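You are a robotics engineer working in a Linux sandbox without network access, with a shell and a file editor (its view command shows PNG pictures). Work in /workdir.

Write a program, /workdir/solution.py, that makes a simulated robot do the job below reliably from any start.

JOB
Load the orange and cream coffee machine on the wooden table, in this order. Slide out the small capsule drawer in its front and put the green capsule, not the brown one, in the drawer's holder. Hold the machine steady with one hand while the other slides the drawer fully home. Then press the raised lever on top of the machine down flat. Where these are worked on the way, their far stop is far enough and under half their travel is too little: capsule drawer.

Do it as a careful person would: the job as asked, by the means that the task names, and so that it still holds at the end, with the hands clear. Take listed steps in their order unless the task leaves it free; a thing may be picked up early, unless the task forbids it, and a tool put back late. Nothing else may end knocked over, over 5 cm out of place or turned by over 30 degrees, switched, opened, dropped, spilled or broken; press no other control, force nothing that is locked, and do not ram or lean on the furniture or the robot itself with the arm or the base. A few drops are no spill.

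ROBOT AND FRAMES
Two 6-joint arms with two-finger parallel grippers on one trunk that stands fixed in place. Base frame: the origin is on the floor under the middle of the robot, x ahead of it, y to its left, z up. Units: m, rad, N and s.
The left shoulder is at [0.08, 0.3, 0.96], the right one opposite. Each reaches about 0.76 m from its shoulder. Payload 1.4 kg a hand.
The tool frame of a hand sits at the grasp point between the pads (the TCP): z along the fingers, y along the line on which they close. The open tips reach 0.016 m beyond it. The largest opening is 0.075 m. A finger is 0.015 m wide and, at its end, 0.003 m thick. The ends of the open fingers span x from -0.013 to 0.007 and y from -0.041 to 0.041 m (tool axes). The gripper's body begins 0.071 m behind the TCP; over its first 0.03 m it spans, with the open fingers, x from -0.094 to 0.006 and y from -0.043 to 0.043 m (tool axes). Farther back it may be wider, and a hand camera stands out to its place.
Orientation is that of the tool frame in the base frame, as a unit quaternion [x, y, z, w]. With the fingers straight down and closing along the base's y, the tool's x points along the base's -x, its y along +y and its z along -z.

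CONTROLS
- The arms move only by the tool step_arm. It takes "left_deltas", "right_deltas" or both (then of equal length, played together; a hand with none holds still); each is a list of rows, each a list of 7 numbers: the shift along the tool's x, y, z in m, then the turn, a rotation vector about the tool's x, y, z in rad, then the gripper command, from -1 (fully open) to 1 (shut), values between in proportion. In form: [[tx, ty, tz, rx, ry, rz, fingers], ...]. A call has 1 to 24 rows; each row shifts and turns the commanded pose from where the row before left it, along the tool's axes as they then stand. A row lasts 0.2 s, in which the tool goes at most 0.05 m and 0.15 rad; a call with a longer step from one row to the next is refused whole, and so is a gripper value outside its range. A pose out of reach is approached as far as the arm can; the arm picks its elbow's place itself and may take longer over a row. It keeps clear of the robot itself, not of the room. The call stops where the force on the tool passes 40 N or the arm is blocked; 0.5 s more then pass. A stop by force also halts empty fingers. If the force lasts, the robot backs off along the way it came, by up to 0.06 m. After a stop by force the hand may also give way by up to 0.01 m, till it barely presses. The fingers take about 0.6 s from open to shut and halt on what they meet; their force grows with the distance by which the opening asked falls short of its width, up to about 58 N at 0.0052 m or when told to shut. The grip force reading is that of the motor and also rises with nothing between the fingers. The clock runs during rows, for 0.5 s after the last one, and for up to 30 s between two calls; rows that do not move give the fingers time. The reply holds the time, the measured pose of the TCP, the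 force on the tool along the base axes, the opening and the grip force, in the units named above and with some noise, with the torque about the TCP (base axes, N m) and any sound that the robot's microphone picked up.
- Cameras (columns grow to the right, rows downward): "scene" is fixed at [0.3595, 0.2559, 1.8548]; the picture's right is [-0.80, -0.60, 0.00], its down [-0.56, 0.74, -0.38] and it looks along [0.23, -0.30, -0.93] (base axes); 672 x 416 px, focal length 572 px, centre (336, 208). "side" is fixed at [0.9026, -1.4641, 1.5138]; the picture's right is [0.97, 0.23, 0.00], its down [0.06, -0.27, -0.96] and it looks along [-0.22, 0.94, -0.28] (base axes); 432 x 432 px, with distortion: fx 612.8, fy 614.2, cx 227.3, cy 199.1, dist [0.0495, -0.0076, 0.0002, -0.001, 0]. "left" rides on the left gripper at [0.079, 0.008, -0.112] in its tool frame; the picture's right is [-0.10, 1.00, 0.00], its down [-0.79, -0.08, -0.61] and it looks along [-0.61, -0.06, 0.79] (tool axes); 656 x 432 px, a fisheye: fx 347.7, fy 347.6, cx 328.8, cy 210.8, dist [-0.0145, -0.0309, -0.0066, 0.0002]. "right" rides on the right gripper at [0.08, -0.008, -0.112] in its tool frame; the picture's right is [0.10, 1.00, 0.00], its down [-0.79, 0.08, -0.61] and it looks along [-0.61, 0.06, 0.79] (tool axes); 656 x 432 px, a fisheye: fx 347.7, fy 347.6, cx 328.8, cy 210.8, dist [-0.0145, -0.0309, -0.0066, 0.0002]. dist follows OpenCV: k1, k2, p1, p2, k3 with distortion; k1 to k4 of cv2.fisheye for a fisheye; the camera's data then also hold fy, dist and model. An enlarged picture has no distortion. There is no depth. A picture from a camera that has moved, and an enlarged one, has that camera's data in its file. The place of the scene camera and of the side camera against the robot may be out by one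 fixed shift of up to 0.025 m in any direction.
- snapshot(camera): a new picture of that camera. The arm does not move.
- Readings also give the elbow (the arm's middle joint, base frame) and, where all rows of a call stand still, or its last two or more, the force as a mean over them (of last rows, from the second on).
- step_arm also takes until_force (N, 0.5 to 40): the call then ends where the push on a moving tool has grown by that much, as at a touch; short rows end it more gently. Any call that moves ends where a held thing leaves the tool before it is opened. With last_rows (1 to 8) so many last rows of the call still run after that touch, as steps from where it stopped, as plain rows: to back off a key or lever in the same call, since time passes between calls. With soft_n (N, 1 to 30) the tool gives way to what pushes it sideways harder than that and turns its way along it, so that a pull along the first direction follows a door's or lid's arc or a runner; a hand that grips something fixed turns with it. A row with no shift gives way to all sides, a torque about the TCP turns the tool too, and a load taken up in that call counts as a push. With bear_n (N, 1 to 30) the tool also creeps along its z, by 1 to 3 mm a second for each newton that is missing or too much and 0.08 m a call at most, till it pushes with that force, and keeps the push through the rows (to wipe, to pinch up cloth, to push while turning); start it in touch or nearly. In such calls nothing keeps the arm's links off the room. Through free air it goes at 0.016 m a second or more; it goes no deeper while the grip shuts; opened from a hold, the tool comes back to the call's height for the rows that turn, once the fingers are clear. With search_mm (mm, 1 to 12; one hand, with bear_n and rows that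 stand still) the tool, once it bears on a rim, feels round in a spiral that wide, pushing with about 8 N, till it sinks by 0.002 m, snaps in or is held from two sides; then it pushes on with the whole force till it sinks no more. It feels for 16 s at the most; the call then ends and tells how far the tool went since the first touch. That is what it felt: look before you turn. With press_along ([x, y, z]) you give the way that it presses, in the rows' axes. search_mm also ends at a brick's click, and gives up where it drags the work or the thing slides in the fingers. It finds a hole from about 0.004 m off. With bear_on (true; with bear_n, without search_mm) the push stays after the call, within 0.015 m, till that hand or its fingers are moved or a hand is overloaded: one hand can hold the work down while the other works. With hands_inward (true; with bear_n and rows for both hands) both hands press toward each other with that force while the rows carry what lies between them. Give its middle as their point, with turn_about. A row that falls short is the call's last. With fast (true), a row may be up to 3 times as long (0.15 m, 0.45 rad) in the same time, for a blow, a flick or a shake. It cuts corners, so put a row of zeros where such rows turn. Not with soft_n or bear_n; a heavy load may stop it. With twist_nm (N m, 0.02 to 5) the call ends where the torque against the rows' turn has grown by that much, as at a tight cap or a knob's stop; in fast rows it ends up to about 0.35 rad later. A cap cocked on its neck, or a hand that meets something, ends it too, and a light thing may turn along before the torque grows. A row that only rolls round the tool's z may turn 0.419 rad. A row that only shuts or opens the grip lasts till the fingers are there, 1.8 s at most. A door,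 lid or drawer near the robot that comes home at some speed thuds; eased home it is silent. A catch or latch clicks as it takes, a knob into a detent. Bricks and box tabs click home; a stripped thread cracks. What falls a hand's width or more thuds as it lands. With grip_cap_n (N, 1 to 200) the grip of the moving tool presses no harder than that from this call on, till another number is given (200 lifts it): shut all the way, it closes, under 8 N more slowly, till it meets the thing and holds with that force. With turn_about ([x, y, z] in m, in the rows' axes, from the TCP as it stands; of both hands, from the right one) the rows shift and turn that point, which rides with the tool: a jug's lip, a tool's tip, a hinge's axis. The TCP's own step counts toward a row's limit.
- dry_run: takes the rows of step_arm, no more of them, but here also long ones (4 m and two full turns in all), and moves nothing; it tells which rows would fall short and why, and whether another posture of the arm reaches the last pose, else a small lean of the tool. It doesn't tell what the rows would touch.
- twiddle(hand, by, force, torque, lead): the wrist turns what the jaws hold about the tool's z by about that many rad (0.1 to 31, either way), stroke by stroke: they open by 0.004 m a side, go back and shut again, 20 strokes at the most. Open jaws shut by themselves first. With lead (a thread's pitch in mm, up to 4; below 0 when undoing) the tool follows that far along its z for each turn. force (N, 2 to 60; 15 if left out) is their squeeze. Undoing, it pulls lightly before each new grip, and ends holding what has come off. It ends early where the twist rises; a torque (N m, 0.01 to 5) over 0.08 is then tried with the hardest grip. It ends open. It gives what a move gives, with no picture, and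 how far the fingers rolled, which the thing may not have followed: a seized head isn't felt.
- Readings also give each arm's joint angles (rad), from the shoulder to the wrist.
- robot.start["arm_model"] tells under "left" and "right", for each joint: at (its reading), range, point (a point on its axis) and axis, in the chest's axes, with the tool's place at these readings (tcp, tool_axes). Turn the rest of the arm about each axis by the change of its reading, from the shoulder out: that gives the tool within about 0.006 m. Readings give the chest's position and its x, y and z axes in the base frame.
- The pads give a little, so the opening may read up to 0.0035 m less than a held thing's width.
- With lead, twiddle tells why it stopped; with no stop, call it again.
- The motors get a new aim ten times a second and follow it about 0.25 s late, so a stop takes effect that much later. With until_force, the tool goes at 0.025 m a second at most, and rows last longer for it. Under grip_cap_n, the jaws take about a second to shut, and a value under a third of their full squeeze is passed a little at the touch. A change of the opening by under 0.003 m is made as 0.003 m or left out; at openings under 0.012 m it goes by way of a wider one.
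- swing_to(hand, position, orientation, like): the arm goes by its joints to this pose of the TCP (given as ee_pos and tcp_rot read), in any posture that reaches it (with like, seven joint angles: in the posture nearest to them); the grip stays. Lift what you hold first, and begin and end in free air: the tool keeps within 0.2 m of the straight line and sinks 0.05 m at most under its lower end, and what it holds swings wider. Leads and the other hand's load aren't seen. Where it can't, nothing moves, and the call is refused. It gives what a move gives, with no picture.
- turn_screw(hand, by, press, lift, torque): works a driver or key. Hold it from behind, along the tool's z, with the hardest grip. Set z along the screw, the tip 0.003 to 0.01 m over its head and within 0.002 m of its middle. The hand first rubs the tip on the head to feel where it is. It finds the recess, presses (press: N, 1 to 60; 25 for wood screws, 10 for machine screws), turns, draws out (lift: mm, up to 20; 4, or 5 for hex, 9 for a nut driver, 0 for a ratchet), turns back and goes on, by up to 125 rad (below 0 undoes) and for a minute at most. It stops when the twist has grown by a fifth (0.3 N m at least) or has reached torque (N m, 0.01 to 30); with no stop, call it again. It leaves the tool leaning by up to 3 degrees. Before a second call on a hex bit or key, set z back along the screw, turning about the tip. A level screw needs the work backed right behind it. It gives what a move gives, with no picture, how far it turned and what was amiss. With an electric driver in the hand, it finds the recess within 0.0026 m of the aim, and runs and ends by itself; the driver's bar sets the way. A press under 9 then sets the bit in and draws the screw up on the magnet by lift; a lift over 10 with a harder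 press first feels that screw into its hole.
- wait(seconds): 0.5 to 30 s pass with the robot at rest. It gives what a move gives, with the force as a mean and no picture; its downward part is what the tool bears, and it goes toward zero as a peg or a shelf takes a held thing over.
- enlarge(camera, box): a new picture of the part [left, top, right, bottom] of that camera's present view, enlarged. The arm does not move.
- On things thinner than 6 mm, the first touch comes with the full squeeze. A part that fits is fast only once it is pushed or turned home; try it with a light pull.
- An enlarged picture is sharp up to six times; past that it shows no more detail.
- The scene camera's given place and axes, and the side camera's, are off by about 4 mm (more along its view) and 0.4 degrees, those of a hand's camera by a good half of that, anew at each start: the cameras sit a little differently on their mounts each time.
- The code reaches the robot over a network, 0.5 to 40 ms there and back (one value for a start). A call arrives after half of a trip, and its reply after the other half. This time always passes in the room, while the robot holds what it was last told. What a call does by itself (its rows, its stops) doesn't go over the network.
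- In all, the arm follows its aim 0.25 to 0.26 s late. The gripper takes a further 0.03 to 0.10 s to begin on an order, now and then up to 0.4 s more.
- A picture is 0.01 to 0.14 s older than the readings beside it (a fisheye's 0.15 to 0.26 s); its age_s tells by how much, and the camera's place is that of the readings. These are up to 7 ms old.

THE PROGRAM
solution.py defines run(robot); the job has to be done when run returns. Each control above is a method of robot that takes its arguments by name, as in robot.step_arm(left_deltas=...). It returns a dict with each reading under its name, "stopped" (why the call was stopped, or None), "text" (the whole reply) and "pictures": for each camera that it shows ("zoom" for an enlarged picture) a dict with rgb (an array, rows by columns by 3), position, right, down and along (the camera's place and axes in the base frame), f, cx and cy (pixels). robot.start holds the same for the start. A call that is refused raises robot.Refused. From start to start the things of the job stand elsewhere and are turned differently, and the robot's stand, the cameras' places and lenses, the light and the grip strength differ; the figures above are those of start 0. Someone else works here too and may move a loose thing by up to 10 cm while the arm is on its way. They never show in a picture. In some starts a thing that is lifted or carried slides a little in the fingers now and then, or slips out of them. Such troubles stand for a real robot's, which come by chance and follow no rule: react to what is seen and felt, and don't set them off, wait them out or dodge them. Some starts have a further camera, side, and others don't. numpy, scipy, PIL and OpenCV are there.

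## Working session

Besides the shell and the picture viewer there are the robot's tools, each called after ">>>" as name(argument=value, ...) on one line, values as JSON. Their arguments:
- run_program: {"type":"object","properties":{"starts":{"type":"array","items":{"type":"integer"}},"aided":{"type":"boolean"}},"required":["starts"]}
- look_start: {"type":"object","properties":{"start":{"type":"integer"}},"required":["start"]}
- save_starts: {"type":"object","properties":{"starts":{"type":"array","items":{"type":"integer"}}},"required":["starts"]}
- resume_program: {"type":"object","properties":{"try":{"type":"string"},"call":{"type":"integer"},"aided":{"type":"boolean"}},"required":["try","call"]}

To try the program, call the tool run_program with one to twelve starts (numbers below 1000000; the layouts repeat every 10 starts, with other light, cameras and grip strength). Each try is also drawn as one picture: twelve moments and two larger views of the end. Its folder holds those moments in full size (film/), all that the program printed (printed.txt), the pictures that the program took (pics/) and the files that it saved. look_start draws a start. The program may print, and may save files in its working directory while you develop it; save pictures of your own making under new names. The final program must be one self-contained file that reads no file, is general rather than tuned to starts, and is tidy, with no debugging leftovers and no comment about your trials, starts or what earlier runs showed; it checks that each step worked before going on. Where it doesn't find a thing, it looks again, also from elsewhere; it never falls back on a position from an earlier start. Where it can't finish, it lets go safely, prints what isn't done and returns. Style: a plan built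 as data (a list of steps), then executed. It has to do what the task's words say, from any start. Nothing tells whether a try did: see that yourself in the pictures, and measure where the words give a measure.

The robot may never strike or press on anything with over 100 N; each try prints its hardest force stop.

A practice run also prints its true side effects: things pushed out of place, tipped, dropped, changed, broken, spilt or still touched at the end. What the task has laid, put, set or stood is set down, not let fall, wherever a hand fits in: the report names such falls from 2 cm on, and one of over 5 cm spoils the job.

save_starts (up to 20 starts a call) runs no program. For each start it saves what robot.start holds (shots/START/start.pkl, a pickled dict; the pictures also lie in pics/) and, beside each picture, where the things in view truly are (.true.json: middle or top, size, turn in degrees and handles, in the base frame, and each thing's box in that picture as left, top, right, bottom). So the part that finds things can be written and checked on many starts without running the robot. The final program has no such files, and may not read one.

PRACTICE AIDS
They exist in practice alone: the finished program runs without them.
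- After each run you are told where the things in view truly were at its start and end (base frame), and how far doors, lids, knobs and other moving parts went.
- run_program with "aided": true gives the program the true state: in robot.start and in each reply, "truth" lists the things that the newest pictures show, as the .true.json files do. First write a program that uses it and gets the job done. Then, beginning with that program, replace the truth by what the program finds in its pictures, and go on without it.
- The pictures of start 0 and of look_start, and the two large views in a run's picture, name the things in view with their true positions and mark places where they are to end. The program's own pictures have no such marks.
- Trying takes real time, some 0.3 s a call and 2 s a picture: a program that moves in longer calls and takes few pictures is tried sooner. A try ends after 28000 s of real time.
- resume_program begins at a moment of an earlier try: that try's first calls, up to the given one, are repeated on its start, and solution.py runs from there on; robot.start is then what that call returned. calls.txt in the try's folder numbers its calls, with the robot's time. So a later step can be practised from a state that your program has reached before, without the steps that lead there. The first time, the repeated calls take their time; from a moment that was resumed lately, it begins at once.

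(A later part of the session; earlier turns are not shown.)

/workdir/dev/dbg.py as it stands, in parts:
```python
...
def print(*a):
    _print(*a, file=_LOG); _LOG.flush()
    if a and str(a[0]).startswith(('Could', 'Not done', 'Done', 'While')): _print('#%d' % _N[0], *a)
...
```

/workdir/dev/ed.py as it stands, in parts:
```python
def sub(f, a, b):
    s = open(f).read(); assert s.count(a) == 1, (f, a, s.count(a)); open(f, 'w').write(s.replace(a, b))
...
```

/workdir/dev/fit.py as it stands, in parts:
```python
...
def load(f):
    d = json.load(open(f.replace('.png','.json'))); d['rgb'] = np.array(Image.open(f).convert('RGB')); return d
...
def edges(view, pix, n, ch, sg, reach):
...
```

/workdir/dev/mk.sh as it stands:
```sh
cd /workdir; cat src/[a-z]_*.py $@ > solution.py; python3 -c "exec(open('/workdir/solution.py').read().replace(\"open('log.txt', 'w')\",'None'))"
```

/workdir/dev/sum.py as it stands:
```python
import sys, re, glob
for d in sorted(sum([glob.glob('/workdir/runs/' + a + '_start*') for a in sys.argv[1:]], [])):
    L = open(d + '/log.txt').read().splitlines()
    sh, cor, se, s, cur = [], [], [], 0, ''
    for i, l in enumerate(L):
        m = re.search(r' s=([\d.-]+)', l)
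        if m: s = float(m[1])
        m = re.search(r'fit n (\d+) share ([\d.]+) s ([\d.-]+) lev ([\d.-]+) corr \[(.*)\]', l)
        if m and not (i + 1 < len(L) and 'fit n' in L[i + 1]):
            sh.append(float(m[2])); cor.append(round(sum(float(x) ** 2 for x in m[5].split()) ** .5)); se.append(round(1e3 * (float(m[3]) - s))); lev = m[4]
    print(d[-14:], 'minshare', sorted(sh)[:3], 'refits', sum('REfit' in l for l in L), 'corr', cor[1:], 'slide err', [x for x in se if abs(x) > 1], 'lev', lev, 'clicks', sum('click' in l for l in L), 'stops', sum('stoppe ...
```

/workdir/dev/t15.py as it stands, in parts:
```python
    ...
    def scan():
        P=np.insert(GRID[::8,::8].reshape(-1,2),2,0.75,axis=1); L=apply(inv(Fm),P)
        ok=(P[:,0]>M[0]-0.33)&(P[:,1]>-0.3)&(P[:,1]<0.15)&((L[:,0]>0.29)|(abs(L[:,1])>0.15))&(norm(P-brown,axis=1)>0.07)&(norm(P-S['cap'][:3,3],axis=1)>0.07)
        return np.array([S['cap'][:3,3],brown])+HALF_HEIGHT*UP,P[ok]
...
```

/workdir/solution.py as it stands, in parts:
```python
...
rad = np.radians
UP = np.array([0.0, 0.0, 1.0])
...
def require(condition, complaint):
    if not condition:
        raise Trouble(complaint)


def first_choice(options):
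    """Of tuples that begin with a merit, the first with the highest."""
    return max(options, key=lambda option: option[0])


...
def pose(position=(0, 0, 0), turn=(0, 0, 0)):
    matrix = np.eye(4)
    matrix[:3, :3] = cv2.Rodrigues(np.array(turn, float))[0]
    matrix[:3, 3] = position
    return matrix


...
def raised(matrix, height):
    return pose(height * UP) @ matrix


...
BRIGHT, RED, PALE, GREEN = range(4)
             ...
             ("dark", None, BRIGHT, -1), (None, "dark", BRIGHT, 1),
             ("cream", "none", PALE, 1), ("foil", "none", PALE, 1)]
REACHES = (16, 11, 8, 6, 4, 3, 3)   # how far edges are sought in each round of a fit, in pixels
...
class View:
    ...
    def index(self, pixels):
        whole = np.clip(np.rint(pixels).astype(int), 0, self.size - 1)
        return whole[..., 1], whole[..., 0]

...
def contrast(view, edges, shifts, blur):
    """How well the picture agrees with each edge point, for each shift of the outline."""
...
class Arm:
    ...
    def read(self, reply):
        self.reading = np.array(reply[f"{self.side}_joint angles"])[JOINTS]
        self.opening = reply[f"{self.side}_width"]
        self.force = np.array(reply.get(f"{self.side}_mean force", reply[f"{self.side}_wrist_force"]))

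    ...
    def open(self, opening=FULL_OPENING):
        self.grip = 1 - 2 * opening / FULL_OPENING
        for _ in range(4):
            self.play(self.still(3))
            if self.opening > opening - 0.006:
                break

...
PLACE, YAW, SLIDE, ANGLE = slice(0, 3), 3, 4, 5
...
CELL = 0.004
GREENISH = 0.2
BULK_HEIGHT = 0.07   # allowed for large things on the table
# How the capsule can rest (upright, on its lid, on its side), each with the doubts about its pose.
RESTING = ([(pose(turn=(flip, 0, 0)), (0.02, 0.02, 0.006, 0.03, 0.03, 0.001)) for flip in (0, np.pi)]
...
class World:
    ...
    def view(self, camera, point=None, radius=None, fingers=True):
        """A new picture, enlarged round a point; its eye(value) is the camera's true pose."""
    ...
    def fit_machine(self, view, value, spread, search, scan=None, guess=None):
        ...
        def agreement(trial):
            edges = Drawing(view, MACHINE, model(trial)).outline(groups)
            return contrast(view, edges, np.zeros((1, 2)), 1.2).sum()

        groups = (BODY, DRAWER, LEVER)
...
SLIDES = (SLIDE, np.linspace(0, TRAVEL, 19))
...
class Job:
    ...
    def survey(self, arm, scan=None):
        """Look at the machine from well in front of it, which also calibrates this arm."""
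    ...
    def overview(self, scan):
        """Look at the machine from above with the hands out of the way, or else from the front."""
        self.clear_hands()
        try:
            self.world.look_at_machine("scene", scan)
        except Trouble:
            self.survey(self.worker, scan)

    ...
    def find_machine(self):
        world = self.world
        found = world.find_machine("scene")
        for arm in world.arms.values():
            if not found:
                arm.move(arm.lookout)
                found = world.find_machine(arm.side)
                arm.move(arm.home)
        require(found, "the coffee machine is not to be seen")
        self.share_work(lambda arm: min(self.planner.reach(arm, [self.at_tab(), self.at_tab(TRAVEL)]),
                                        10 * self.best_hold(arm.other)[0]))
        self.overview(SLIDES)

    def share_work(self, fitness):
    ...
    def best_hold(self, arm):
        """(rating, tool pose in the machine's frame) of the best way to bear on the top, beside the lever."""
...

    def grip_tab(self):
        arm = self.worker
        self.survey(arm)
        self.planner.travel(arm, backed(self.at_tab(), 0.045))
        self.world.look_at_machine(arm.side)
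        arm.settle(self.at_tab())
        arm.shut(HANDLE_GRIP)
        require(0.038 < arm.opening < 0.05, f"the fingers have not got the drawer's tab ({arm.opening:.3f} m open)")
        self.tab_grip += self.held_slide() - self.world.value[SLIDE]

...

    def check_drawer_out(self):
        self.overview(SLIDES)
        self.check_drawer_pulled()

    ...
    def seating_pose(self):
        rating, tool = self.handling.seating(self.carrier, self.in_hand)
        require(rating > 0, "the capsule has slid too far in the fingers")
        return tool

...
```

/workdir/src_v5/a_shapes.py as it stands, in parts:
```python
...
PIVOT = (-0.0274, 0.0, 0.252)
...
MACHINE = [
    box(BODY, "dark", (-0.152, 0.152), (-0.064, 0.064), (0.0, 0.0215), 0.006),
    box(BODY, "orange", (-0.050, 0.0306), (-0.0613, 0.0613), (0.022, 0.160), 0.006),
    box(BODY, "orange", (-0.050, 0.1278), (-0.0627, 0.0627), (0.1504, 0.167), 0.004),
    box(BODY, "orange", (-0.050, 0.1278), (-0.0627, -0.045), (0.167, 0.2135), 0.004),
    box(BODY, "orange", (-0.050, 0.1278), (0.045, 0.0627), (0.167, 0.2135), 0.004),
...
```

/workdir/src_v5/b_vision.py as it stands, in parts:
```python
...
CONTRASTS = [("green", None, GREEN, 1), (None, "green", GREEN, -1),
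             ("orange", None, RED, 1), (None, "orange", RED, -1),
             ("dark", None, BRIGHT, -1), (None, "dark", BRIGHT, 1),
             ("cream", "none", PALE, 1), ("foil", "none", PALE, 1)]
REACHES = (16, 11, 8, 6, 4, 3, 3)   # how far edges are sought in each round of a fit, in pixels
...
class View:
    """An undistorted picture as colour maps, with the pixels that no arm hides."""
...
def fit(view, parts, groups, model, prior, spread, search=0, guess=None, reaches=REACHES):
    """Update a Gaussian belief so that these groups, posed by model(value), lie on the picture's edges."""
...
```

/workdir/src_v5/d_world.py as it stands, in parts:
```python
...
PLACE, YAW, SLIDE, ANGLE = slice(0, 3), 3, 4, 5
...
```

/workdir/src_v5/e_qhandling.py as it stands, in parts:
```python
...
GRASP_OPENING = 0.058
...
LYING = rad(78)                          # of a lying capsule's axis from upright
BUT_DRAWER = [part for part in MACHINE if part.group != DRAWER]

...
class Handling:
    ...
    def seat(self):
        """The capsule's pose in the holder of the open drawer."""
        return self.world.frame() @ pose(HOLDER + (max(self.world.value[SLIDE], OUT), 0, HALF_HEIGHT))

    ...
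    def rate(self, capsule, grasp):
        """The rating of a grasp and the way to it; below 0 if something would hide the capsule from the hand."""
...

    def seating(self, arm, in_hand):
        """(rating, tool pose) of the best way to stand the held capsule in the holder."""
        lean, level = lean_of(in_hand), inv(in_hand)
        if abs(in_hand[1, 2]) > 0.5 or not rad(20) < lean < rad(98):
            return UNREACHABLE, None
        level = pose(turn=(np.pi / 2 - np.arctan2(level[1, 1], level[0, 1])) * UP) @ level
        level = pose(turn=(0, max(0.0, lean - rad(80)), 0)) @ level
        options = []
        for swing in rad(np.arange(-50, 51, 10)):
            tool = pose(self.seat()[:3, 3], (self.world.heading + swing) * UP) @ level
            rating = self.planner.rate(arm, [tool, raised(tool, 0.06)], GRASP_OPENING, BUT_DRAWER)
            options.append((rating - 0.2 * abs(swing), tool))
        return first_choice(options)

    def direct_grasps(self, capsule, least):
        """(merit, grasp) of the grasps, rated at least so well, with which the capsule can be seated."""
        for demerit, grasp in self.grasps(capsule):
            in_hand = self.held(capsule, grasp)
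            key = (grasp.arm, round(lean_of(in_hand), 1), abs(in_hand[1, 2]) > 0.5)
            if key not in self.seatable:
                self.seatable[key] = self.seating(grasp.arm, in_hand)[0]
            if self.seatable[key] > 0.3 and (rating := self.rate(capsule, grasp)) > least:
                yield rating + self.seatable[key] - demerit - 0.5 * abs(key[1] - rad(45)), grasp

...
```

```bash
cd /workdir && cat dev/ed.py && cat > /tmp/e1.py <<'E'
exec(open('/workdir/dev/ed.py').read())
H='/workdir/src/e_qhandling.py'
sub(B,'''("cream", "none", PALE, 1), ("foil", "none", PALE, 1)]''','''("cream", "none", PALE, 1), ("foil", "none", PALE, 1), ("steel", "none", PALE, 1)]''')
sub(D,'''            return contrast(view, edges, np.zeros((1, 2)), 1.2).sum()
''','''            return contrast(view, edges, np.zeros((1, 2)), 1.2).sum() - FAINT * view.free[view.index(edges.pixel)].sum()
''')
sub(D,'''GREENISH = 0.2
''','''GREENISH = 0.2
FAINT = 0.16         # an expected edge with less contrast than this counts against a guess
''')
sub(H,'''    def seating(self, arm, in_hand):
        """(rating, tool pose) of the best way to stand the held capsule in the holder."""''','''    def seating(self, arm, in_hand, slants=SEATING_SLANTS):
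        """(rating, tool pose) of the best way to stand the held capsule in the holder, at one of these slants."""''')
sub(H,'''        for swing in rad(np.arange(-50, 51, 10)):
            tool = pose(self.seat()[:3, 3], (self.world.heading + swing) * UP) @ level
            rating = self.planner.rate(arm, [tool, raised(tool, 0.06)], GRASP_OPENING, BUT_DRAWER)
            options.append((rating - 0.2 * abs(swing), tool))
        return first_choice(options)
''','''        for slant, swing in itertools.product(slants, rad(np.arange(-50, 51, 10))):
            tool = pose(self.seat()[:3, 3], (self.world.heading + swing) * UP) @ pose(turn=(0, -slant, 0)) @ level
            rating = self.planner.rate(arm, [tool, raised(tool, 0.06)], GRASP_OPENING, BUT_DRAWER)
            options.append((rating - 0.2 * abs(swing) - 2 * slant, tool))
        return first_choice(options)
''')
sub(H,'''self.seating(grasp.arm, in_hand)[0]''','''self.seating(grasp.arm, in_hand, slants=[0.0])[0]''')
sub(H,'''BUT_DRAWER = [''','''SEATING_SLANTS = rad([0, 5, 10])         # a flatter hand reaches farther
BUT_DRAWER = [''')
sub(F,'''        require(rating > 0, "the capsule has slid too far in the fingers")''','''        require(rating > -0.2, "the holder can't be reached with the capsule as it sits in the fingers")''')
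sub(F,'''                                        10 * self.best_hold(arm.other)[0]))
        self.overview(SLIDES)
''','''                                        10 * self.best_hold(arm.other)[0]))
        self.look_at_drawer()
''')
sub(F,'''    def grip_tab(self):
        arm = self.worker
        self.survey(arm)
''','''    def look_at_drawer(self):
        """See from above how far the drawer is out, and from the front too if that is not as expected."""
        expected = self.world.value[SLIDE]
        self.overview(SLIDES)
        if abs(self.world.value[SLIDE] - expected) > 0.004:
            self.survey(self.worker, SLIDES)

    def grip_tab(self):
        arm = self.worker
        self.survey(arm, SLIDES)
''')
sub(F,'''    def check_drawer_out(self):
        self.overview(SLIDES)
''','''    def check_drawer_out(self):
        self.look_at_drawer()
''')
sub(F,'''        self.overview(SLIDES)
        slide =''','''        self.look_at_drawer()
        slide =''')
E
python3 /tmp/e1.py && sh dev/mk.sh && awk 'length>120' solution.py; python3 dev/replay.py 2>&1 | cut -c1-200 | tail -32; python3 - <<'E'
exec(open('/workdir/dev/off.py').read())
R=pickle.load(open('/workdir/dev/scan.pkl','rb'))
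for d,n,cam,s,lev,res in R:
    sc=res['steel','s']@(1,-.16); good=np.abs(SLIDES[1]-s)<.0065
    if sc[good].max()-sc[~good].max()<(2.6 if cam!='scene' else 1.5): print(d,n,cam,s,(sc-sc.max()).round(1))
E
```

```text
def sub(f, a, b):
    s = open(f).read(); assert s.count(a) == 1, (f, a, s.count(a)); open(f, 'w').write(s.replace(a, b))
def between(f, a, b, new):
    s = open(f).read(); i = s.index(a); j = s.index(b, i); open(f, 'w').write(s[:i] + new + s[j:])
A, B, C, D, E, F, G = ['/workdir/src/' + n + '.py' for n in 'a_shapes b_vision c_arm d_world e_planner f_job g_plan'.split()]
51 [ 0.703 -0.018  0.752  3.049  0.069  0.95 ] yaw 174.7 L [-0.018  0.007 -0.     0.023 -0.018  0.026] S [ 0.02  -0.007 -0.006 -0.004  0.002  0.003]
[[ 0.446  0.052  0.781]
 [ 0.81  -0.308  0.781]
 [ 0.394 -0.024  0.781]
 [ 0.842  0.168  0.781]]
56 [ 0.703 -0.019  0.752  3.05   0.07   0.949] yaw 174.8 L [-0.02   0.008 -0.005  0.027 -0.022  0.025] S [ 0.02  -0.007 -0.006 -0.004  0.002  0.003]
76 in hand [0.005 0.001 0.014] [-0.683  0.009 -0.73 ] 43.08160902023366
    [ 0.217  0.348  0.521  0.731  0.971  0.928 -9.    -9.    -9.    -9.    -9.     0.273  0.421  0.607  0.826  1.     1.     1.    -9.    -9.    -9.    -9.     0.338  0.5    0.698  0.925  1.     1.
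  1.     0.883 -9.    -9.    -9.   ]
77 in hand [0.005 0.001 0.014] [-0.684  0.005 -0.729] 43.1960256772475
    [ 0.21   0.339  0.512  0.722  0.962  0.994 -9.    -9.    -9.    -9.    -9.     0.263  0.41   0.596  0.816  1.     1.     1.    -9.    -9.    -9.    -9.     0.327  0.489  0.686  0.914  1.     1.
  1.     0.878 -9.    -9.    -9.   ]
80 in hand [0.007 0.002 0.009] [-0.629 -0.022 -0.777] 38.974041609582954
    [-9.    -0.049  0.336  0.411 -0.09  -9.    -9.    -9.    -9.    -9.    -9.     0.177  0.29   0.388  0.55   0.761  0.958  0.004 -9.    -9.    -9.    -9.     0.217  0.289  0.422  0.606  0.83   0.986
  0.811 -0.11  -9.    -9.    -9.   ]
81 [ 0.702 -0.017  0.751  3.05   0.07   0.949] yaw 174.8 L [-0.016  0.001  0.002  0.03  -0.027  0.027] S [ 0.019 -0.007 -0.006 -0.004  0.002  0.004]
    [-9.     0.205  0.353  0.531  0.242 -9.    -9.    -9.    -9.    -9.    -9.     0.194  0.299  0.402  0.565  0.777  0.972  0.309 -9.    -9.    -9.    -9.     0.226  0.302  0.437  0.622  0.847  1.
  0.828  0.236 -9.    -9.    -9.   ]
88 in hand [0.006 0.001 0.011] [-0.703 -0.004 -0.711] 44.66583596582475
    [ 0.189  0.288  0.44   0.635  0.865  1.     0.353 -9.    -9.    -9.    -9.     0.22   0.345  0.515  0.721  0.958  1.     0.939  0.132 -9.    -9.    -9.     0.275  0.418  0.6    0.815  1.     1.
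  0.991  0.774 -9.    -9.    -9.   ]
89 [ 0.702 -0.017  0.751  3.049  0.07   0.949] yaw 174.7 L [-0.018  0.001  0.003  0.028 -0.027  0.027] S [ 0.019 -0.007 -0.006 -0.004  0.002  0.004]
    [ 0.172  0.268  0.418  0.613  0.842  1.     0.306 -9.    -9.    -9.    -9.     0.198  0.323  0.492  0.698  0.935  1.     0.916  0.088 -9.    -9.    -9.     0.252  0.395  0.577  0.792  1.     1.
  0.974  0.751 -9.    -9.    -9.   ]
True
104 [ 0.7   -0.017  0.757  3.049  0.07   0.948] yaw 174.7 L [-0.019  0.001  0.003  0.028 -0.027  0.027] S [ 0.019 -0.007 -0.006 -0.004  0.002  0.004]
105 [ 0.7   -0.017  0.757  3.049  0.068  0.948] yaw 174.7 L [-0.019  0.001  0.003  0.028 -0.027  0.027] S [ 0.02  -0.007 -0.006 -0.004  0.002  0.004]
107 [ 0.702 -0.018  0.753  3.061  0.069  0.949] yaw 175.4 L [-0.018  0.005 -0.001  0.027 -0.027  0.027] S [ 0.021 -0.008 -0.008 -0.004  0.002  0.006]
112 [ 0.703 -0.018  0.752  3.06   0.07   0.949] yaw 175.3 L [-0.019  0.006 -0.001  0.027 -0.027  0.027] S [ 0.021 -0.008 -0.008 -0.004  0.002  0.006]
114 [ 0.704 -0.017  0.752  3.058  0.07   0.949] yaw 175.2 L [-0.02   0.005 -0.     0.026 -0.028  0.026] S [ 0.021 -0.008 -0.008 -0.004  0.002  0.006]
122 [ 0.704 -0.017  0.752  3.055  0.07   0.949] yaw 175.0 L [-0.022  0.006 -0.004  0.029 -0.024  0.027] S [ 0.021 -0.008 -0.008 -0.004  0.002  0.006]
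124 [ 0.705 -0.017  0.751  3.056  0.07   0.949] yaw 175.1 L [-0.018  0.007 -0.003  0.024 -0.024  0.028] S [ 0.021 -0.008 -0.009 -0.004  0.002  0.006]
uns/018_start0 18 left 0.0 [ -7.8  -0.2   0.   -5.3  -8.4 -10.9 -15.5 -18.7 -21.1 -23.8 -24.2 -26.1 -25.  -27.2 -29.5 -27.8 -28.7 -28.4 -30.1]
ns/018_start21 7 left 0.0001 [ -3.   -3.6  -6.   -7.6  -7.2  -3.3   0.   -1.1  -1.7  -1.3  -2.3  -3.2  -6.4  -7.7 -10.1 -11.4  -9.8  -8.9 -10.1]
ns/018_start52 163 scene 0.0 [ 0.  -1.5 -1.3 -2.7 -2.7 -3.9 -4.4 -4.2 -8.4 -7.1 -7.4 -8.  -8.3 -8.7 -8.8 -8.9 -9.  -9.5 -9.7]
ns/019_start83 18 left 0.0 [ -3.1   0.   -2.5  -6.1  -9.4 -12.1 -17.1 -20.  -23.1 -24.2 -28.4 -31.7 -24.3 -28.8 -31.5 -32.1 -31.4 -32.6 -34.6]
s/028_start322 157 scene 0.0 [  0.   -2.4  -6.7  -8.4  -8.8 -10.2  -8.8 -10.3 -11.3  -7.   -5.6  -1.4  -5.   -5.5  -3.1  -3.1  -4.1 -10.9  -4.7]
s/034_start533 5 scene 0.0001 [  0.   -1.1  -3.6  -3.   -1.3  -3.   -4.7  -3.3  -6.3  -6.6  -6.9  -6.8  -6.6  -9.8  -8.2 -11.1  -8.   -4.7 -10.1]
s/034_start533 107 scene 0.0001 [  0.   -1.6  -4.4  -3.6  -1.2  -2.9  -5.   -4.3  -6.   -7.2  -7.1  -7.8  -7.2  -9.5  -9.4 -11.2  -8.2  -7.8 -10.3]
s/034_start533 108 scene 0.0001 [  0.   -1.5  -3.9  -3.3  -0.8  -2.4  -4.4  -4.   -6.1  -7.5  -7.3  -7.9  -7.3  -9.5  -9.5 -10.8  -8.   -7.7 -10.1]
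```

```bash
cd /workdir && python3 - <<'E'
exec(open('/workdir/dev/ed.py').read())
sub(F,'require(rating > -0.2, "the holder','require(rating > 0, "the holder')
E
sh dev/mk.sh dev/dbg.py && echo ok
```

```text
ok
```

>>> run_program(starts=[603,613,600,604,608,612], aided=true)

```text
start 603: the program ran to its end; ended at 246 s after 153 calls; force stops 0; side effects: none; picture: runs/037_start603/film.png
truly, at the start (base frame, m): capsule drawer middle [0.59, -0.011, 0.924], slid to 0.0001 (shut 0.0, open 0.072); coffee capsule middle [0.447, 0.048, 0.764], turned -90.0 degrees; capsule holder top [0.613, -0.013, 0.924], turned -95.0 degrees; capsule coffee machine middle [0.704, -0.021, 0.871], turned -95.0 degrees; piercing lever middle [0.676, -0.019, 1.079], turned to 54.3 degrees (shut 0.0, open 55.0); coffee capsule middle [0.396, -0.028, 0.764], turned 135.0 degrees; long coffee button middle [0.608, -0.052, 0.995], slid to -0.0 (shut 0.0, open 0.002); tea towel middle [0.572, -0.573, 1.037], its own corners [[0.661, -0.478, 0.911], [0.473, -0.657, 0.913], [0.491, -0.667, 0.918], [0.67, -0.483, 0.921]], 6% lying open; short coffee button middle [0.615, 0.026, 0.995], slid to -0.0 (shut 0.0, open 0.002); capsule coffee machine plug middle [0.807, -0.31, 0.771], turned 134.0 degrees
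truly, at the end (base frame, m): capsule drawer middle [0.59, -0.011, 0.924], slid to 0.0 (shut 0.0, open 0.072); coffee capsule middle [0.616, -0.012, 0.939], turned -64.0 degrees; capsule holder top [0.613, -0.014, 0.924], turned -95.0 degrees; capsule coffee machine middle [0.703, -0.022, 0.871], turned -95.0 degrees; piercing lever middle [0.636, -0.016, 1.002], turned to 0.0 degrees (shut 0.0, open 55.0); tea towel middle [0.572, -0.573, 1.037], its own corners [[0.661, -0.478, 0.911], [0.473, -0.657, 0.913], [0.491, -0.667, 0.918], [0.67, -0.483, 0.921]], 6% lying open; coffee capsule middle [0.396, -0.028, 0.764], turned 135.0 degrees
truly, parts that move: capsule drawer slides from 0 (shut) to 72 (open) mm: 0.1 at the start, 0 to 72 on the way, 0 at the end; piercing lever turns from 0 (shut) to 55 (open) degrees: 54.3 at the start, 0 to 54.5 on the way, 0 at the end; long coffee button slides from 0 (shut) to 2 (open) mm: -0 at the start, -0 to -0 on the way, -0 at the end; short coffee button slides from 0 (shut) to 2 (open) mm: -0 at the start, -0 to -0 on the way, -0 at the end; radio tuning knob turns from 0 (shut) to 270 (open) degrees: 0 at the start, 0 to 0 on the way, 0 at the end
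#153 Done: the capsule is in, the drawer is home and the lever is flat.

start 613: the program ran to its end; ended at 246 s after 157 calls; force stops 0; side effects: none; picture: runs/037_start613/film.png
truly, at the start (base frame, m): capsule drawer middle [0.59, -0.011, 0.924], slid to 0.0001 (shut 0.0, open 0.072); coffee capsule middle [0.447, 0.048, 0.764], turned -90.0 degrees; capsule holder top [0.613, -0.013, 0.924], turned -95.0 degrees; capsule coffee machine middle [0.704, -0.021, 0.871], turned -95.0 degrees; piercing lever middle [0.676, -0.019, 1.079], turned to 54.3 degrees (shut 0.0, open 55.0); coffee capsule middle [0.396, -0.028, 0.764], turned 135.0 degrees; long coffee button middle [0.608, -0.052, 0.995], slid to -0.0 (shut 0.0, open 0.002); tea towel middle [0.572, -0.573, 1.037], its own corners [[0.661, -0.478, 0.911], [0.473, -0.657, 0.913], [0.491, -0.667, 0.918], [0.67, -0.483, 0.921]], 6% lying open; short coffee button middle [0.615, 0.026, 0.995], slid to -0.0 (shut 0.0, open 0.002); capsule coffee machine plug middle [0.807, -0.31, 0.771], turned 134.0 degrees
truly, at the end (base frame, m): capsule drawer middle [0.59, -0.012, 0.924], slid to 0.0 (shut 0.0, open 0.072); coffee capsule middle [0.608, -0.014, 0.939], turned -65.0 degrees; capsule holder top [0.613, -0.014, 0.924], turned -95.0 degrees; capsule coffee machine middle [0.704, -0.022, 0.871], turned -95.0 degrees; piercing lever middle [0.637, -0.016, 1.003], turned to 0.2 degrees (shut 0.0, open 55.0); tea towel middle [0.572, -0.573, 1.037], its own corners [[0.661, -0.478, 0.911], [0.473, -0.657, 0.913], [0.491, -0.667, 0.918], [0.67, -0.483, 0.921]], 6% lying open; coffee capsule middle [0.396, -0.028, 0.764], turned 135.0 degrees
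truly, parts that move: capsule drawer slides from 0 (shut) to 72 (open) mm: 0.1 at the start, 0 to 72 on the way, 0 at the end; piercing lever turns from 0 (shut) to 55 (open) degrees: 54.3 at the start, 0.2 to 54.5 on the way, 0.2 at the end; long coffee button slides from 0 (shut) to 2 (open) mm: -0 at the start, -0 to -0 on the way, -0 at the end; short coffee button slides from 0 (shut) to 2 (open) mm: -0 at the start, -0 to -0 on the way, -0 at the end; radio tuning knob turns from 0 (shut) to 270 (open) degrees: 0 at the start, 0 to 0 on the way, 0 at the end
#157 Done: the capsule is in, the drawer is home and the lever is flat.

start 600: the program ran to its end; ended at 247 s after 152 calls; force stops 0; side effects: none; picture: runs/037_start600/film.png
truly, at the start (base frame, m): capsule drawer middle [0.576, 0.042, 0.924], slid to 0.0 (shut 0.0, open 0.072); coffee capsule middle [0.506, -0.181, 0.764], turned -28.0 degrees; capsule holder top [0.599, 0.037, 0.924], turned -103.0 degrees; capsule coffee machine middle [0.687, 0.017, 0.871], turned -103.0 degrees; piercing lever middle [0.66, 0.023, 1.079], turned to 54.3 degrees (shut 0.0, open 55.0); crumb of crust middle [0.428, 0.244, 0.753], turned -46.0 degrees; crumb of crust middle [0.405, 0.228, 0.751], turned 22.0 degrees; crumb of crust middle [0.45, 0.224, 0.752], turned -113.0 degrees; crumb of crust middle [0.475, 0.24, 0.752], turned 180.0 degrees; coffee capsule middle [0.5, -0.24, 0.764], turned -180.0 degrees; napkin middle [0.477, 0.387, 0.751], its own corners [[0.62, 0.525, 0.751], [0.36, 0.532, 0.753], [0.345, 0.266, 0.751], [0.605, 0.259, 0.752]], 100% lying open; short coffee button middle [0.606, 0.075, 0.995], slid to -0.0 (shut 0.0, open 0.002); mandarin middle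 [0.708, 0.27, 0.779], turned 180.0 degrees; fruit bowl middle [0.75, 0.27, 0.779], turned -180.0 degrees; long coffee button middle [0.588, -0.001, 0.995], slid to -0.0 (shut 0.0, open 0.002); mandarin middle [0.763, 0.242, 0.778], turned 180.0 degrees
truly, at the end (base frame, m): capsule drawer middle [0.575, 0.041, 0.924], slid to 0.0 (shut 0.0, open 0.072); coffee capsule middle [0.596, 0.038, 0.939], turned 21.0 degrees; capsule holder top [0.598, 0.036, 0.924], turned -103.0 degrees; capsule coffee machine middle [0.687, 0.016, 0.871], turned -103.0 degrees; piercing lever middle [0.621, 0.031, 1.003], turned to 0.4 degrees (shut 0.0, open 55.0); napkin middle [0.477, 0.387, 0.751], its own corners [[0.62, 0.525, 0.751], [0.36, 0.532, 0.753], [0.345, 0.266, 0.751], [0.605, 0.259, 0.752]], 100% lying open; crumb of crust middle [0.428, 0.244, 0.753], turned -46.0 degrees; crumb of crust middle [0.405, 0.228, 0.751], turned 22.0 degrees; crumb of crust middle [0.45, 0.224, 0.752], turned -113.0 degrees; crumb of crust middle [0.475, 0.24, 0.752], turned 180.0 degrees; coffee capsule middle [0.5, -0.24, 0.764], turned -180.0 degrees; short coffee button middle [0.605, 0.074, 0.995], slid to -0.0 (shut 0.0, open 0.002)
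truly, parts that move: capsule drawer slides from 0 (shut) to 72 (open) mm: 0 at the start, 0 to 66.4 on the way, 0 at the end; piercing lever turns from 0 (shut) to 55 (open) degrees: 54.3 at the start, 0.4 to 54.5 on the way, 0.4 at the end; short coffee button slides from 0 (shut) to 2 (open) mm: -0 at the start, -0 to -0 on the way, -0 at the end; long coffee button slides from 0 (shut) to 2 (open) mm: -0 at the start, -0 to -0 on the way, -0 at the end
#152 Done: the capsule is in, the drawer is home and the lever is flat.

start 604: the program ran to its end; ended at 231 s after 148 calls; force stops 0; side effects: none; picture: runs/037_start604/film.png
truly, at the start (base frame, m): capsule drawer middle [0.521, -0.111, 0.924], slid to 0.0001 (shut 0.0, open 0.072); coffee capsule middle [0.397, -0.132, 0.764], turned -99.0 degrees; capsule holder top [0.539, -0.097, 0.924], turned -52.0 degrees; capsule coffee machine middle [0.611, -0.041, 0.871], turned -52.0 degrees; piercing lever middle [0.589, -0.058, 1.079], turned to 54.3 degrees (shut 0.0, open 55.0); coffee capsule middle [0.4, -0.24, 0.764], turned -180.0 degrees; crumb of crust middle [0.375, 0.24, 0.752], turned 180.0 degrees; crumb of crust middle [0.328, 0.244, 0.753], turned -46.0 degrees; crumb of crust middle [0.35, 0.224, 0.752], turned -113.0 degrees; napkin middle [0.377, 0.387, 0.751], its own corners [[0.52, 0.525, 0.751], [0.26, 0.532, 0.753], [0.245, 0.266, 0.751], [0.505, 0.259, 0.752]], 100% lying open; crumb of crust middle [0.305, 0.228, 0.751], turned 22.0 degrees; mandarin middle [0.608, 0.27, 0.779], turned 180.0 degrees; long coffee button middle [0.562, -0.128, 0.995], slid to -0.0 (shut 0.0, open 0.002); fruit bowl middle [0.65, 0.27, 0.779], turned -180.0 degrees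; short coffee button middle [0.514, -0.067, 0.995], slid to -0.0 (shut 0.0, open 0.002); mandarin middle [0.663, 0.242, 0.778], turned 180.0 degrees
truly, at the end (base frame, m): capsule drawer middle [0.519, -0.11, 0.924], slid to 0.0 (shut 0.0, open 0.072); coffee capsule middle [0.536, -0.096, 0.939], turned -23.0 degrees; capsule holder top [0.538, -0.095, 0.924], turned -52.0 degrees; capsule coffee machine middle [0.61, -0.04, 0.871], turned -52.0 degrees; piercing lever middle [0.557, -0.081, 1.003], turned to 0.3 degrees (shut 0.0, open 55.0); napkin middle [0.377, 0.387, 0.751], its own corners [[0.52, 0.525, 0.751], [0.26, 0.532, 0.753], [0.245, 0.266, 0.751], [0.505, 0.259, 0.752]], 100% lying open; coffee capsule middle [0.4, -0.24, 0.764], turned -180.0 degrees; crumb of crust middle [0.328, 0.244, 0.753], turned -46.0 degrees; crumb of crust middle [0.305, 0.228, 0.751], turned 22.0 degrees; crumb of crust middle [0.375, 0.24, 0.752], turned 180.0 degrees; crumb of crust middle [0.35, 0.224, 0.752], turned -113.0 degrees; long coffee button middle [0.56, -0.127, 0.995], slid to -0.0 (shut 0.0, open 0.002); short coffee button middle [0.513, -0.066, 0.995], slid to -0.0 (shut 0.0, open 0.002); mandarin middle [0.608, 0.27, 0.779], turned 180.0 degrees; baguette middle [0.65, 0.48, 0.776], turned 180.0 degrees; fruit bowl middle [0.65, 0.27, 0.779], turned -180.0 degrees
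truly, parts that move: capsule drawer slides from 0 (shut) to 72 (open) mm: 0.1 at the start, 0 to 70.7 on the way, 0 at the end; piercing lever turns from 0 (shut) to 55 (open) degrees: 54.3 at the start, 0.3 to 54.4 on the way, 0.3 at the end; long coffee button slides from 0 (shut) to 2 (open) mm: -0 at the start, -0 to -0 on the way, -0 at the end; short coffee button slides from 0 (shut) to 2 (open) mm: -0 at the start, -0 to -0 on the way, -0 at the end
#148 Done: the capsule is in, the drawer is home and the lever is flat.

start 608: the program ran to its end; ended at 239 s after 157 calls; force stops 0; side effects: none; picture: runs/037_start608/film.png
truly, at the start (base frame, m): capsule drawer middle [0.552, -0.026, 0.924], slid to 0.0001 (shut 0.0, open 0.072); coffee capsule middle [0.404, -0.208, 0.764], turned 95.0 degrees; capsule holder top [0.572, -0.039, 0.924], turned -124.0 degrees; capsule coffee machine middle [0.647, -0.09, 0.871], turned -124.0 degrees; piercing lever middle [0.624, -0.075, 1.079], turned to 54.3 degrees (shut 0.0, open 55.0); coffee capsule middle [0.4, -0.29, 0.764], turned -180.0 degrees; napkin middle [0.377, 0.337, 0.751], its own corners [[0.52, 0.475, 0.751], [0.26, 0.482, 0.753], [0.245, 0.216, 0.751], [0.505, 0.209, 0.752]], 100% lying open; crumb of crust middle [0.375, 0.19, 0.752], turned 180.0 degrees; crumb of crust middle [0.328, 0.194, 0.753], turned -46.0 degrees; crumb of crust middle [0.35, 0.174, 0.752], turned -113.0 degrees; crumb of crust middle [0.305, 0.178, 0.751], turned 22.0 degrees; mandarin middle [0.608, 0.22, 0.779], turned 180.0 degrees; fruit bowl middle [0.65, 0.22, 0.779], turned -180.0 degrees; mandarin middle [0.672, 0.249, 0.779], turned -179.0 degrees; long coffee button middle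 [0.548, -0.07, 0.995], slid to -0.0 (shut 0.0, open 0.002); baguette middle [0.65, 0.43, 0.776], turned 180.0 degrees
truly, at the end (base frame, m): capsule drawer middle [0.552, -0.026, 0.924], slid to 0.0 (shut 0.0, open 0.072); coffee capsule middle [0.571, -0.036, 0.939], turned 118.0 degrees; capsule holder top [0.572, -0.039, 0.924], turned -124.0 degrees; capsule coffee machine middle [0.646, -0.09, 0.871], turned -124.0 degrees; piercing lever middle [0.591, -0.052, 1.002], turned to -0.0 degrees (shut 0.0, open 55.0); napkin middle [0.377, 0.337, 0.751], its own corners [[0.52, 0.475, 0.751], [0.26, 0.482, 0.753], [0.245, 0.216, 0.751], [0.505, 0.209, 0.752]], 100% lying open; coffee capsule middle [0.4, -0.29, 0.764], turned -180.0 degrees; crumb of crust middle [0.328, 0.194, 0.753], turned -46.0 degrees; crumb of crust middle [0.375, 0.19, 0.752], turned 180.0 degrees; crumb of crust middle [0.305, 0.178, 0.751], turned 22.0 degrees; crumb of crust middle [0.35, 0.174, 0.752], turned -113.0 degrees; long coffee button middle [0.548, -0.07, 0.995], slid to -0.0 (shut 0.0, open 0.002); mandarin middle [0.608, 0.22, 0.779], turned 180.0 degrees; baguette middle [0.65, 0.43, 0.776], turned 180.0 degrees; fruit bowl middle [0.65, 0.22, 0.779], turned -180.0 degrees; mandarin middle [0.672, 0.249, 0.779], turned -179.0 degrees
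truly, parts that move: capsule drawer slides from 0 (shut) to 72 (open) mm: 0.1 at the start, 0 to 68.4 on the way, 0 at the end; piercing lever turns from 0 (shut) to 55 (open) degrees: 54.3 at the start, -0 to 54.4 on the way, -0 at the end; long coffee button slides from 0 (shut) to 2 (open) mm: -0 at the start, -0 to -0 on the way, -0 at the end; short coffee button slides from 0 (shut) to 2 (open) mm: -0 at the start, -0 to -0 on the way, -0 at the end
#157 Done: the capsule is in, the drawer is home and the lever is flat.

start 612: the program ran to its end; ended at 259 s after 168 calls; force stops 0; side effects: none; picture: runs/037_start612/film.png
truly, at the start (base frame, m): capsule drawer middle [0.488, 0.03, 0.924], slid to 0.0001 (shut 0.0, open 0.072); coffee capsule middle [0.355, -0.065, 0.764], turned -158.0 degrees; capsule holder top [0.511, 0.03, 0.924], turned -90.0 degrees; capsule coffee machine middle [0.602, 0.03, 0.871], turned -90.0 degrees; piercing lever middle [0.575, 0.03, 1.079], turned to 54.4 degrees (shut 0.0, open 55.0); coffee capsule middle [0.35, -0.24, 0.764], turned -180.0 degrees; crumb of crust middle [0.325, 0.24, 0.752], turned 180.0 degrees; napkin middle [0.327, 0.387, 0.751], its own corners [[0.47, 0.525, 0.751], [0.21, 0.532, 0.753], [0.195, 0.266, 0.751], [0.455, 0.259, 0.752]], 100% lying open; crumb of crust middle [0.3, 0.224, 0.752], turned -113.0 degrees; crumb of crust middle [0.278, 0.244, 0.753], turned -46.0 degrees; mandarin middle [0.558, 0.27, 0.779], turned 180.0 degrees; crumb of crust middle [0.255, 0.228, 0.751], turned 22.0 degrees; fruit bowl middle [0.6, 0.27, 0.779], turned -180.0 degrees; mandarin middle [0.613, 0.242, 0.778], turned 180.0 degrees; mandarin middle [0.622, 0.299,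 0.779], turned -179.0 degrees; short coffee button middle [0.51, 0.069, 0.995], slid to -0.0 (shut 0.0, open 0.002)
truly, at the end (base frame, m): capsule drawer middle [0.488, 0.031, 0.924], slid to 0.0 (shut 0.0, open 0.072); coffee capsule middle [0.508, 0.03, 0.939], turned 149.0 degrees; capsule holder top [0.511, 0.031, 0.924], turned -90.0 degrees; capsule coffee machine middle [0.602, 0.03, 0.871], turned -90.0 degrees; piercing lever middle [0.535, 0.031, 1.002], turned to 0.2 degrees (shut 0.0, open 55.0); napkin middle [0.327, 0.387, 0.751], its own corners [[0.47, 0.525, 0.751], [0.21, 0.532, 0.753], [0.195, 0.266, 0.751], [0.455, 0.259, 0.752]], 100% lying open; coffee capsule middle [0.35, -0.24, 0.764], turned -180.0 degrees; crumb of crust middle [0.278, 0.244, 0.753], turned -46.0 degrees; crumb of crust middle [0.325, 0.24, 0.752], turned 180.0 degrees; crumb of crust middle [0.3, 0.224, 0.752], turned -113.0 degrees; crumb of crust middle [0.255, 0.228, 0.751], turned 22.0 degrees; mandarin middle [0.558, 0.27, 0.779], turned 180.0 degrees; short coffee button middle [0.51, 0.07, 0.995], slid to -0.0 (shut 0.0, open 0.002); baguette middle [0.6, 0.48, 0.776], turned 180.0 degrees; fruit bowl middle [0.6, 0.27, 0.779], turned -180.0 degrees; mandarin middle [0.622, 0.299, 0.779], turned -179.0 degrees
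truly, parts that move: capsule drawer slides from 0 (shut) to 72 (open) mm: 0.1 at the start, 0 to 68.8 on the way, 0 at the end; piercing lever turns from 0 (shut) to 55 (open) degrees: 54.4 at the start, 0.2 to 54.4 on the way, 0.2 at the end; short coffee button slides from 0 (shut) to 2 (open) mm: -0 at the start, -0 to -0 on the way, -0 at the end; long coffee button slides from 0 (shut) to 2 (open) mm: -0 at the start, -0 to -0 on the way, -0 at the end
#168 Done: the capsule is in, the drawer is home and the lever is flat.
```

```bash
cd /workdir && python3 dev/sum.py 037 034 032 029 | cut -c1-260; grep -n -A32 "> open_drawer" runs/037_start600/log.txt | cut -c1-150; for r in 037 034 033 032 029 028 026; do for d in runs/${r}_*; do [ -f $d/log.txt ] && echo $d $(grep -A14 -m1 "> open_drawer" $d/log.txt | grep -o "fit n.*lev" | awk '{print $3,$5,$7";"}'); done; done
```

```text
s/029_start370 minshare [0.43, 0.49, 0.51] refits 15 corr [0, 46, 6, 22, 27, 1, 1, 2, 1, 5, 10, 2, 5, 15, 7, 3, 2, 2, 2, 0, 4, 6, 4, 2, 9] slide err [-2, -2, 2, -2, -2] lev -0.7 clicks 2 stops 0  cpu 27
s/029_start383 minshare [0.55, 0.57, 0.58] refits 11 corr [0, 27, 10, 5, 4, 1, 3, 0, 3, 2, 6, 4, 2, 10, 3, 7, 2, 3, 2, 0, 5, 5, 2, 0, 4] slide err [] lev -0.2 clicks 2 stops 0  cpu 27
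s/029_start394 minshare [0.53, 0.59, 0.6] refits 5 corr [0, 40, 6, 8, 16, 3, 3, 3, 2, 3, 1, 3, 3, 9, 9, 4, 3, 1, 2, 0, 3, 2, 1, 1, 4] slide err [-2, 3, 2] lev 0.0 clicks 2 stops 0  cpu 22
s/032_start407 minshare [0.56, 0.63, 0.65] refits 0 corr [16, 38, 17, 6, 4, 4, 3, 2, 2, 4, 5, 1, 5, 6, 8, 4, 2, 3, 1, 0, 3, 5, 1, 1, 5] slide err [] lev 0.1 clicks 2 stops 0  cpu 24
s/032_start419 minshare [0.61, 0.61, 0.61] refits 2 corr [19, 9, 21, 4, 11, 4, 2, 2, 3, 6, 3, 2, 3, 2, 10, 3, 2, 4, 2, 0, 4, 5, 1, 1, 4] slide err [] lev 0.3 clicks 2 stops 0  cpu 24
s/034_start533 minshare [0.59, 0.59, 0.6] refits 4 corr [0, 33, 9, 3, 9, 3, 3, 2, 2, 1, 4, 1, 4, 4, 8, 6, 2, 2, 1, 1, 2, 7, 0, 1, 5] slide err [-2, -2] lev 0.1 clicks 2 stops 0  cpu 22
s/034_start566 minshare [0.59, 0.59, 0.6] refits 6 corr [0, 22, 11, 4, 27, 4, 2, 2, 3, 5, 10, 1, 6, 13, 14, 4, 1, 3, 1, 0, 4, 9, 1, 1, 11] slide err [] lev 0.7 clicks 2 stops 0  cpu 25
s/037_start600 minshare [0.49, 0.49, 0.51] refits 11 corr [0, 29, 6, 4, 27, 4, 2, 3, 2, 7, 1, 11, 1, 11, 9, 6, 2, 2, 4, 2, 0, 1, 10, 2, 1, 11] slide err [4, 4, 4, 3, -2, 5, 5, 3, 2, 2, 2, 2, 2] lev 0.2 clicks 2 stops 0  cpu 34
s/037_start603 minshare [0.46, 0.54, 0.63] refits 1 corr [0, 36, 5, 4, 14, 2, 4, 1, 1, 3, 5, 2, 7, 5, 3, 5, 4, 2, 2, 0, 3, 5, 2, 1, 7] slide err [-2, -2, 2, 2, 3, -2] lev -0.2 clicks 2 stops 0  cpu 22
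s/037_start604 minshare [0.51, 0.52, 0.53] refits 7 corr [0, 42, 7, 3, 25, 4, 2, 1, 2, 9, 5, 2, 3, 4, 5, 2, 4, 2, 3, 0, 2, 4, 2, 1, 5] slide err [-2] lev 0.0 clicks 2 stops 0  cpu 26
s/037_start608 minshare [0.5, 0.52, 0.55] refits 5 corr [1, 28, 11, 3, 18, 1, 1, 1, 4, 4, 1, 9, 1, 6, 11, 6, 3, 4, 4, 3, 0, 4, 4, 2, 1, 4] slide err [5, 5, 5, 3, -2, -2] lev 0.0 clicks 2 stops 0  cpu 24
s/037_start612 minshare [0.58, 0.59, 0.6] refits 5 corr [0, 16, 9, 3, 13, 3, 1, 2, 1, 5, 3, 2, 2, 1, 6, 1, 1, 2, 1, 0, 2, 9, 1, 0, 8] slide err [2, -2, -2, -2] lev 0.4 clicks 2 stops 0  cpu 23
s/037_start613 minshare [0.49, 0.52, 0.57] refits 5 corr [1, 15, 2, 4, 11, 3, 1, 1, 1, 5, 7, 2, 3, 7, 1, 5, 2, 3, 0, 0, 3, 6, 2, 1, 6] slide err [-2, -2, -2, -2, -2] lev -0.0 clicks 2 stops 0  cpu 23
30:> open_drawer
31-> grip_tab
32-> survey left 
33-  #17 t28.4 l n13  uvz [244.1   1.4 259.6] F(uvz) [ 4.  -1.9 -2. ] w 0.0750  
34-  #18 pic left lev=54.4
35-     machine fit n 100 share 0.56 s 0.0104 lev 54.7 corr [  5.8 -19.  -18.8]
36-     machine REfit n 102 share 0.57 s 0.0103 lev 54.7 corr [  5.7 -19.  -18.8]
37-     machine REfit n 105 share 0.58 s 0.0037 lev 54.7 corr [ -0.7 -19.9 -18.7]
38-  #19 t33.0 l n3  uvz [200.5  -1.  204.2] F(uvz) [ 1.2 -0.   3.6] w 0.0750  
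39-  #20 pic left
40-     machine fit n 102 share 0.60 s 0.0035 lev 54.7 corr [-2.2  1.1  3.4]
41-  #21 t34.7 l n5  uvz [163.    0.4 178.4] F(uvz) [ 4.8 -0.8  0. ] w 0.0750  
42-     settled [ 0.5 -0.4 -0.4]
43-  #22 t36.8 l n2 {'grip_cap_n': 35} uvz [159.6  -1.6 181.3] F(uvz) [ 2.7 -0.9 -0.1] w 0.0435  
44-  #23 t37.8 l n2 {'grip_cap_n': 35} uvz [159.6  -1.6 181.3] F(uvz) [ 1.9 -0.5  0.3] w 0.0435  
45-> slide  
46-  #24 t39.1 l n4  uvz [167.8  -0.7 182.7] F(uvz) [-5.4  1.8 -0.9] w 0.0435  
47-  #25 t40.2 l n3  uvz [172.8  -0.  182.6] F(uvz) [-5.8  0.5 -1.6] w 0.0435  
48-  #26 t41.1 l n2  uvz [172.8  -0.6 182.1] F(uvz) [ 2.4 -1.4 -2.2] w 0.0435  
49-  #27 pic left s=0.0124 M=[0.687,0.016]/-103.0/0
50-     machine fit n 90 share 0.49 s 0.0166 lev 54.7 corr [-1.2  0.5  1.1]
51-> slide  
52-  #28 t45.6 l n11  uvz [225.6   2.4 184.4] F(uvz) [-4.7  0.6  0. ] w 0.0435  
53-  #29 t46.5 l n2  uvz [225.7   2.3 184.1] F(uvz) [ 0.8 -2.   0.7] w 0.0435  
54-  #30 pic left s=0.0664
55-     machine fit n 94 share 0.59 s 0.0692 lev 54.7 corr [-0.1 -2.8 -0.9]
56-     machine REfit n 95 share 0.60 s 0.0692 lev 54.7 corr [-0.1 -2.8 -0.9]
57-> leave_tab
58-  #31 t48.2 l n3  uvz [225.8  -0.7 183.2] F(uvz) [ 2.5 -2.1 -1.1] w 0.0745  
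59-  #32 t49.3 l n3  uvz [266.1   0.2 213.1] F(uvz) [-4.   1.2  1.2] w 0.0745  
60-> release_machine
61-  #33 t50.8 r n5  uvz [ 38.8  54.3 252.7] F(uvz) [-0.7  0.3 -0.2] w 0.0000  
62-  #34 t52.0 r n3  uvz [ 40.7  93.9 283.5] F(uvz) [-6.  -1.9  0.5] w 0.0000  
runs/037_start600 100 0.56 0.0104; 102 0.57 0.0103; 105 0.58 0.0037; 102 0.60 0.0035;
runs/037_start603 123 0.71 0.0019; 124 0.76 0.0019;
runs/037_start604 137 0.77 0.0011; 130 0.79 0.0008;
runs/037_start608 107 0.61 0.0048; 115 0.68 0.0051;
runs/037_start612 135 0.73 0.0010; 129 0.76 0.0012;
runs/037_start613 134 0.76 0.0007; 119 0.72 0.0004;
runs/034_start533 110 0.63 -0.0004; 117 0.71 0.0001;
runs/034_start566 110 0.64 0.0005; 115 0.71 0.0014;
runs/032_start407 123 0.65 -0.0005; 118 0.71 -0.0001;
runs/032_start419 111 0.61 -0.0005; 121 0.73 0.0000;
runs/029_start370 104 0.59 -0.0004; 105 0.58 -0.0005; 107 0.59 -0.0005; 109 0.60 -0.0003; 118 0.72 0.0005;
runs/029_start383 111 0.67 -0.0000; 110 0.66 0.0003;
runs/029_start394 123 0.63 0.0000; 119 0.72 -0.0002;
runs/028_start310 110 0.61 0.0012; 111 0.67 0.0015;
runs/028_start322 140 0.78 -0.0007; 125 0.76 -0.0005;
runs/028_start333 114 0.67 -0.0004; 103 0.62 0.0003;
runs/028_start345 118 0.64 0.0009; 124 0.74 0.0012;
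runs/028_start368 115 0.64 0.0000; 114 0.68 0.0005;
runs/026_start240 133 0.72 -0.0002; 119 0.73 -0.0000;
runs/026_start266 131 0.76 0.0005; 123 0.73 0.0004;
runs/026_start3 113 0.61 -0.0009; 117 0.71 -0.0004;
```

```bash
cd /workdir && python3 - <<'E'
exec(open('/workdir/dev/ed.py').read())
sub(F,'''        arm = self.worker
        self.survey(arm, SLIDES)
''','''        arm = self.worker
        self.survey(arm)
''')
sub(F,'''and from the front too if that is not as expected."""''','''and from the front too if that is far from expected."""''')
sub(F,'- expected) > 0.004:','- expected) > 0.01:')
E
cat > dev/t21.py <<'E'
exec(open('/workdir/dev/off.py').read())
import re, multiprocessing as mp
BASE=list(CONTRASTS)
def job(d):
    S=pickle.load(open(d+'/fits.pkl','rb')); L=open(d+'/log.txt').read().splitlines()
    info={}; s=0
    for l in L:
        m=re.search(r' s=([\d.-]+)',l)
        if m: s=float(m[1])
        m=re.match(r'  #(\d+) pic (\w+)',l)
        if m: info[int(m[1])]=(m[2],s)
    out=[]
    for n,(k,_,pic,free,fr,val) in {r[1]:r for r in S if r[0]=='m'}.items():
        cam,s=info[n]
        v=View(pic); v.free=np.unpackbits(free)[:v.free.size].reshape(v.free.shape).astype(bool)
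        def model(t):
            b=fr[0]@pose(t[:3],t[3:6]); return [b,b@pose((t[6],0,0)),b@pose(PIVOT,(0,-t[7],0))]
        row=[cam=='scene',s]
        for c in (BASE[:-1],BASE):
            CONTRASTS[:]=c
            r=fit(v,MACHINE,(0,1,2),model,np.r_[[0]*6,s,val[ANGLE]],np.diag(np.square([.003]*3+[.007]*3+[.02,.02])),reaches=REACHES[2:])
            row+=[(r.value[6]-s)*1e3,r.share]
        out.append(row)
    return out
if __name__=='__main__':
    ds=sorted(d[:-9] for d in glob.glob('/workdir/runs/*/fits.pkl') if int(d.split('/')[3][:3]) in (26,28,29,32,34,37))
    with mp.Pool(2) as p: R=np.array(sum(p.map(job,ds),[]))
    for sc in (1,0):
        for o in (0,1):
            x=R[(R[:,0]==sc)&((R[:,1]>.03)==o)]; print('scene' if sc else 'hand','out' if o else 'in',len(x),'old',x[:,2].mean().round(2),x[:,2].std().round(2),np.percentile(x[:,2],[0,5,95,100]).round(1),x[:,3].mean().round(2),'| steel',x[:,4].mean().round(2),x[:,4].std().round(2),np.percentile(x[:,4],[0,5,95,100]).round(1),x[:,5].mean().round(2))
E
time python3 dev/t21.py
```

```text
scene in 105 old -0.18 0.71 [-2.6 -1.6  0.7  2.3] 0.8 | steel -0.26 0.64 [-2.4 -1.6  0.6  0.9] 0.8
scene out 24 old -0.74 0.94 [-2.  -1.9  1.2  1.5] 0.78 | steel -1.25 0.86 [-2.2 -2.1  0.   1.3] 0.78
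hand in 218 old 0.17 1.64 [-7.2 -1.6  2.4 11.4] 0.61 | steel 0.09 1.71 [-7.2 -1.8  2.4 11.4] 0.6
hand out 214 old -0.49 1.91 [-11.7  -2.4   1.5   9.2] 0.69 | steel -0.48 1.83 [-11.7  -2.4   1.5   9.2] 0.69
real	0m35.219s
user	0m59.204s
sys	0m0.991s
```

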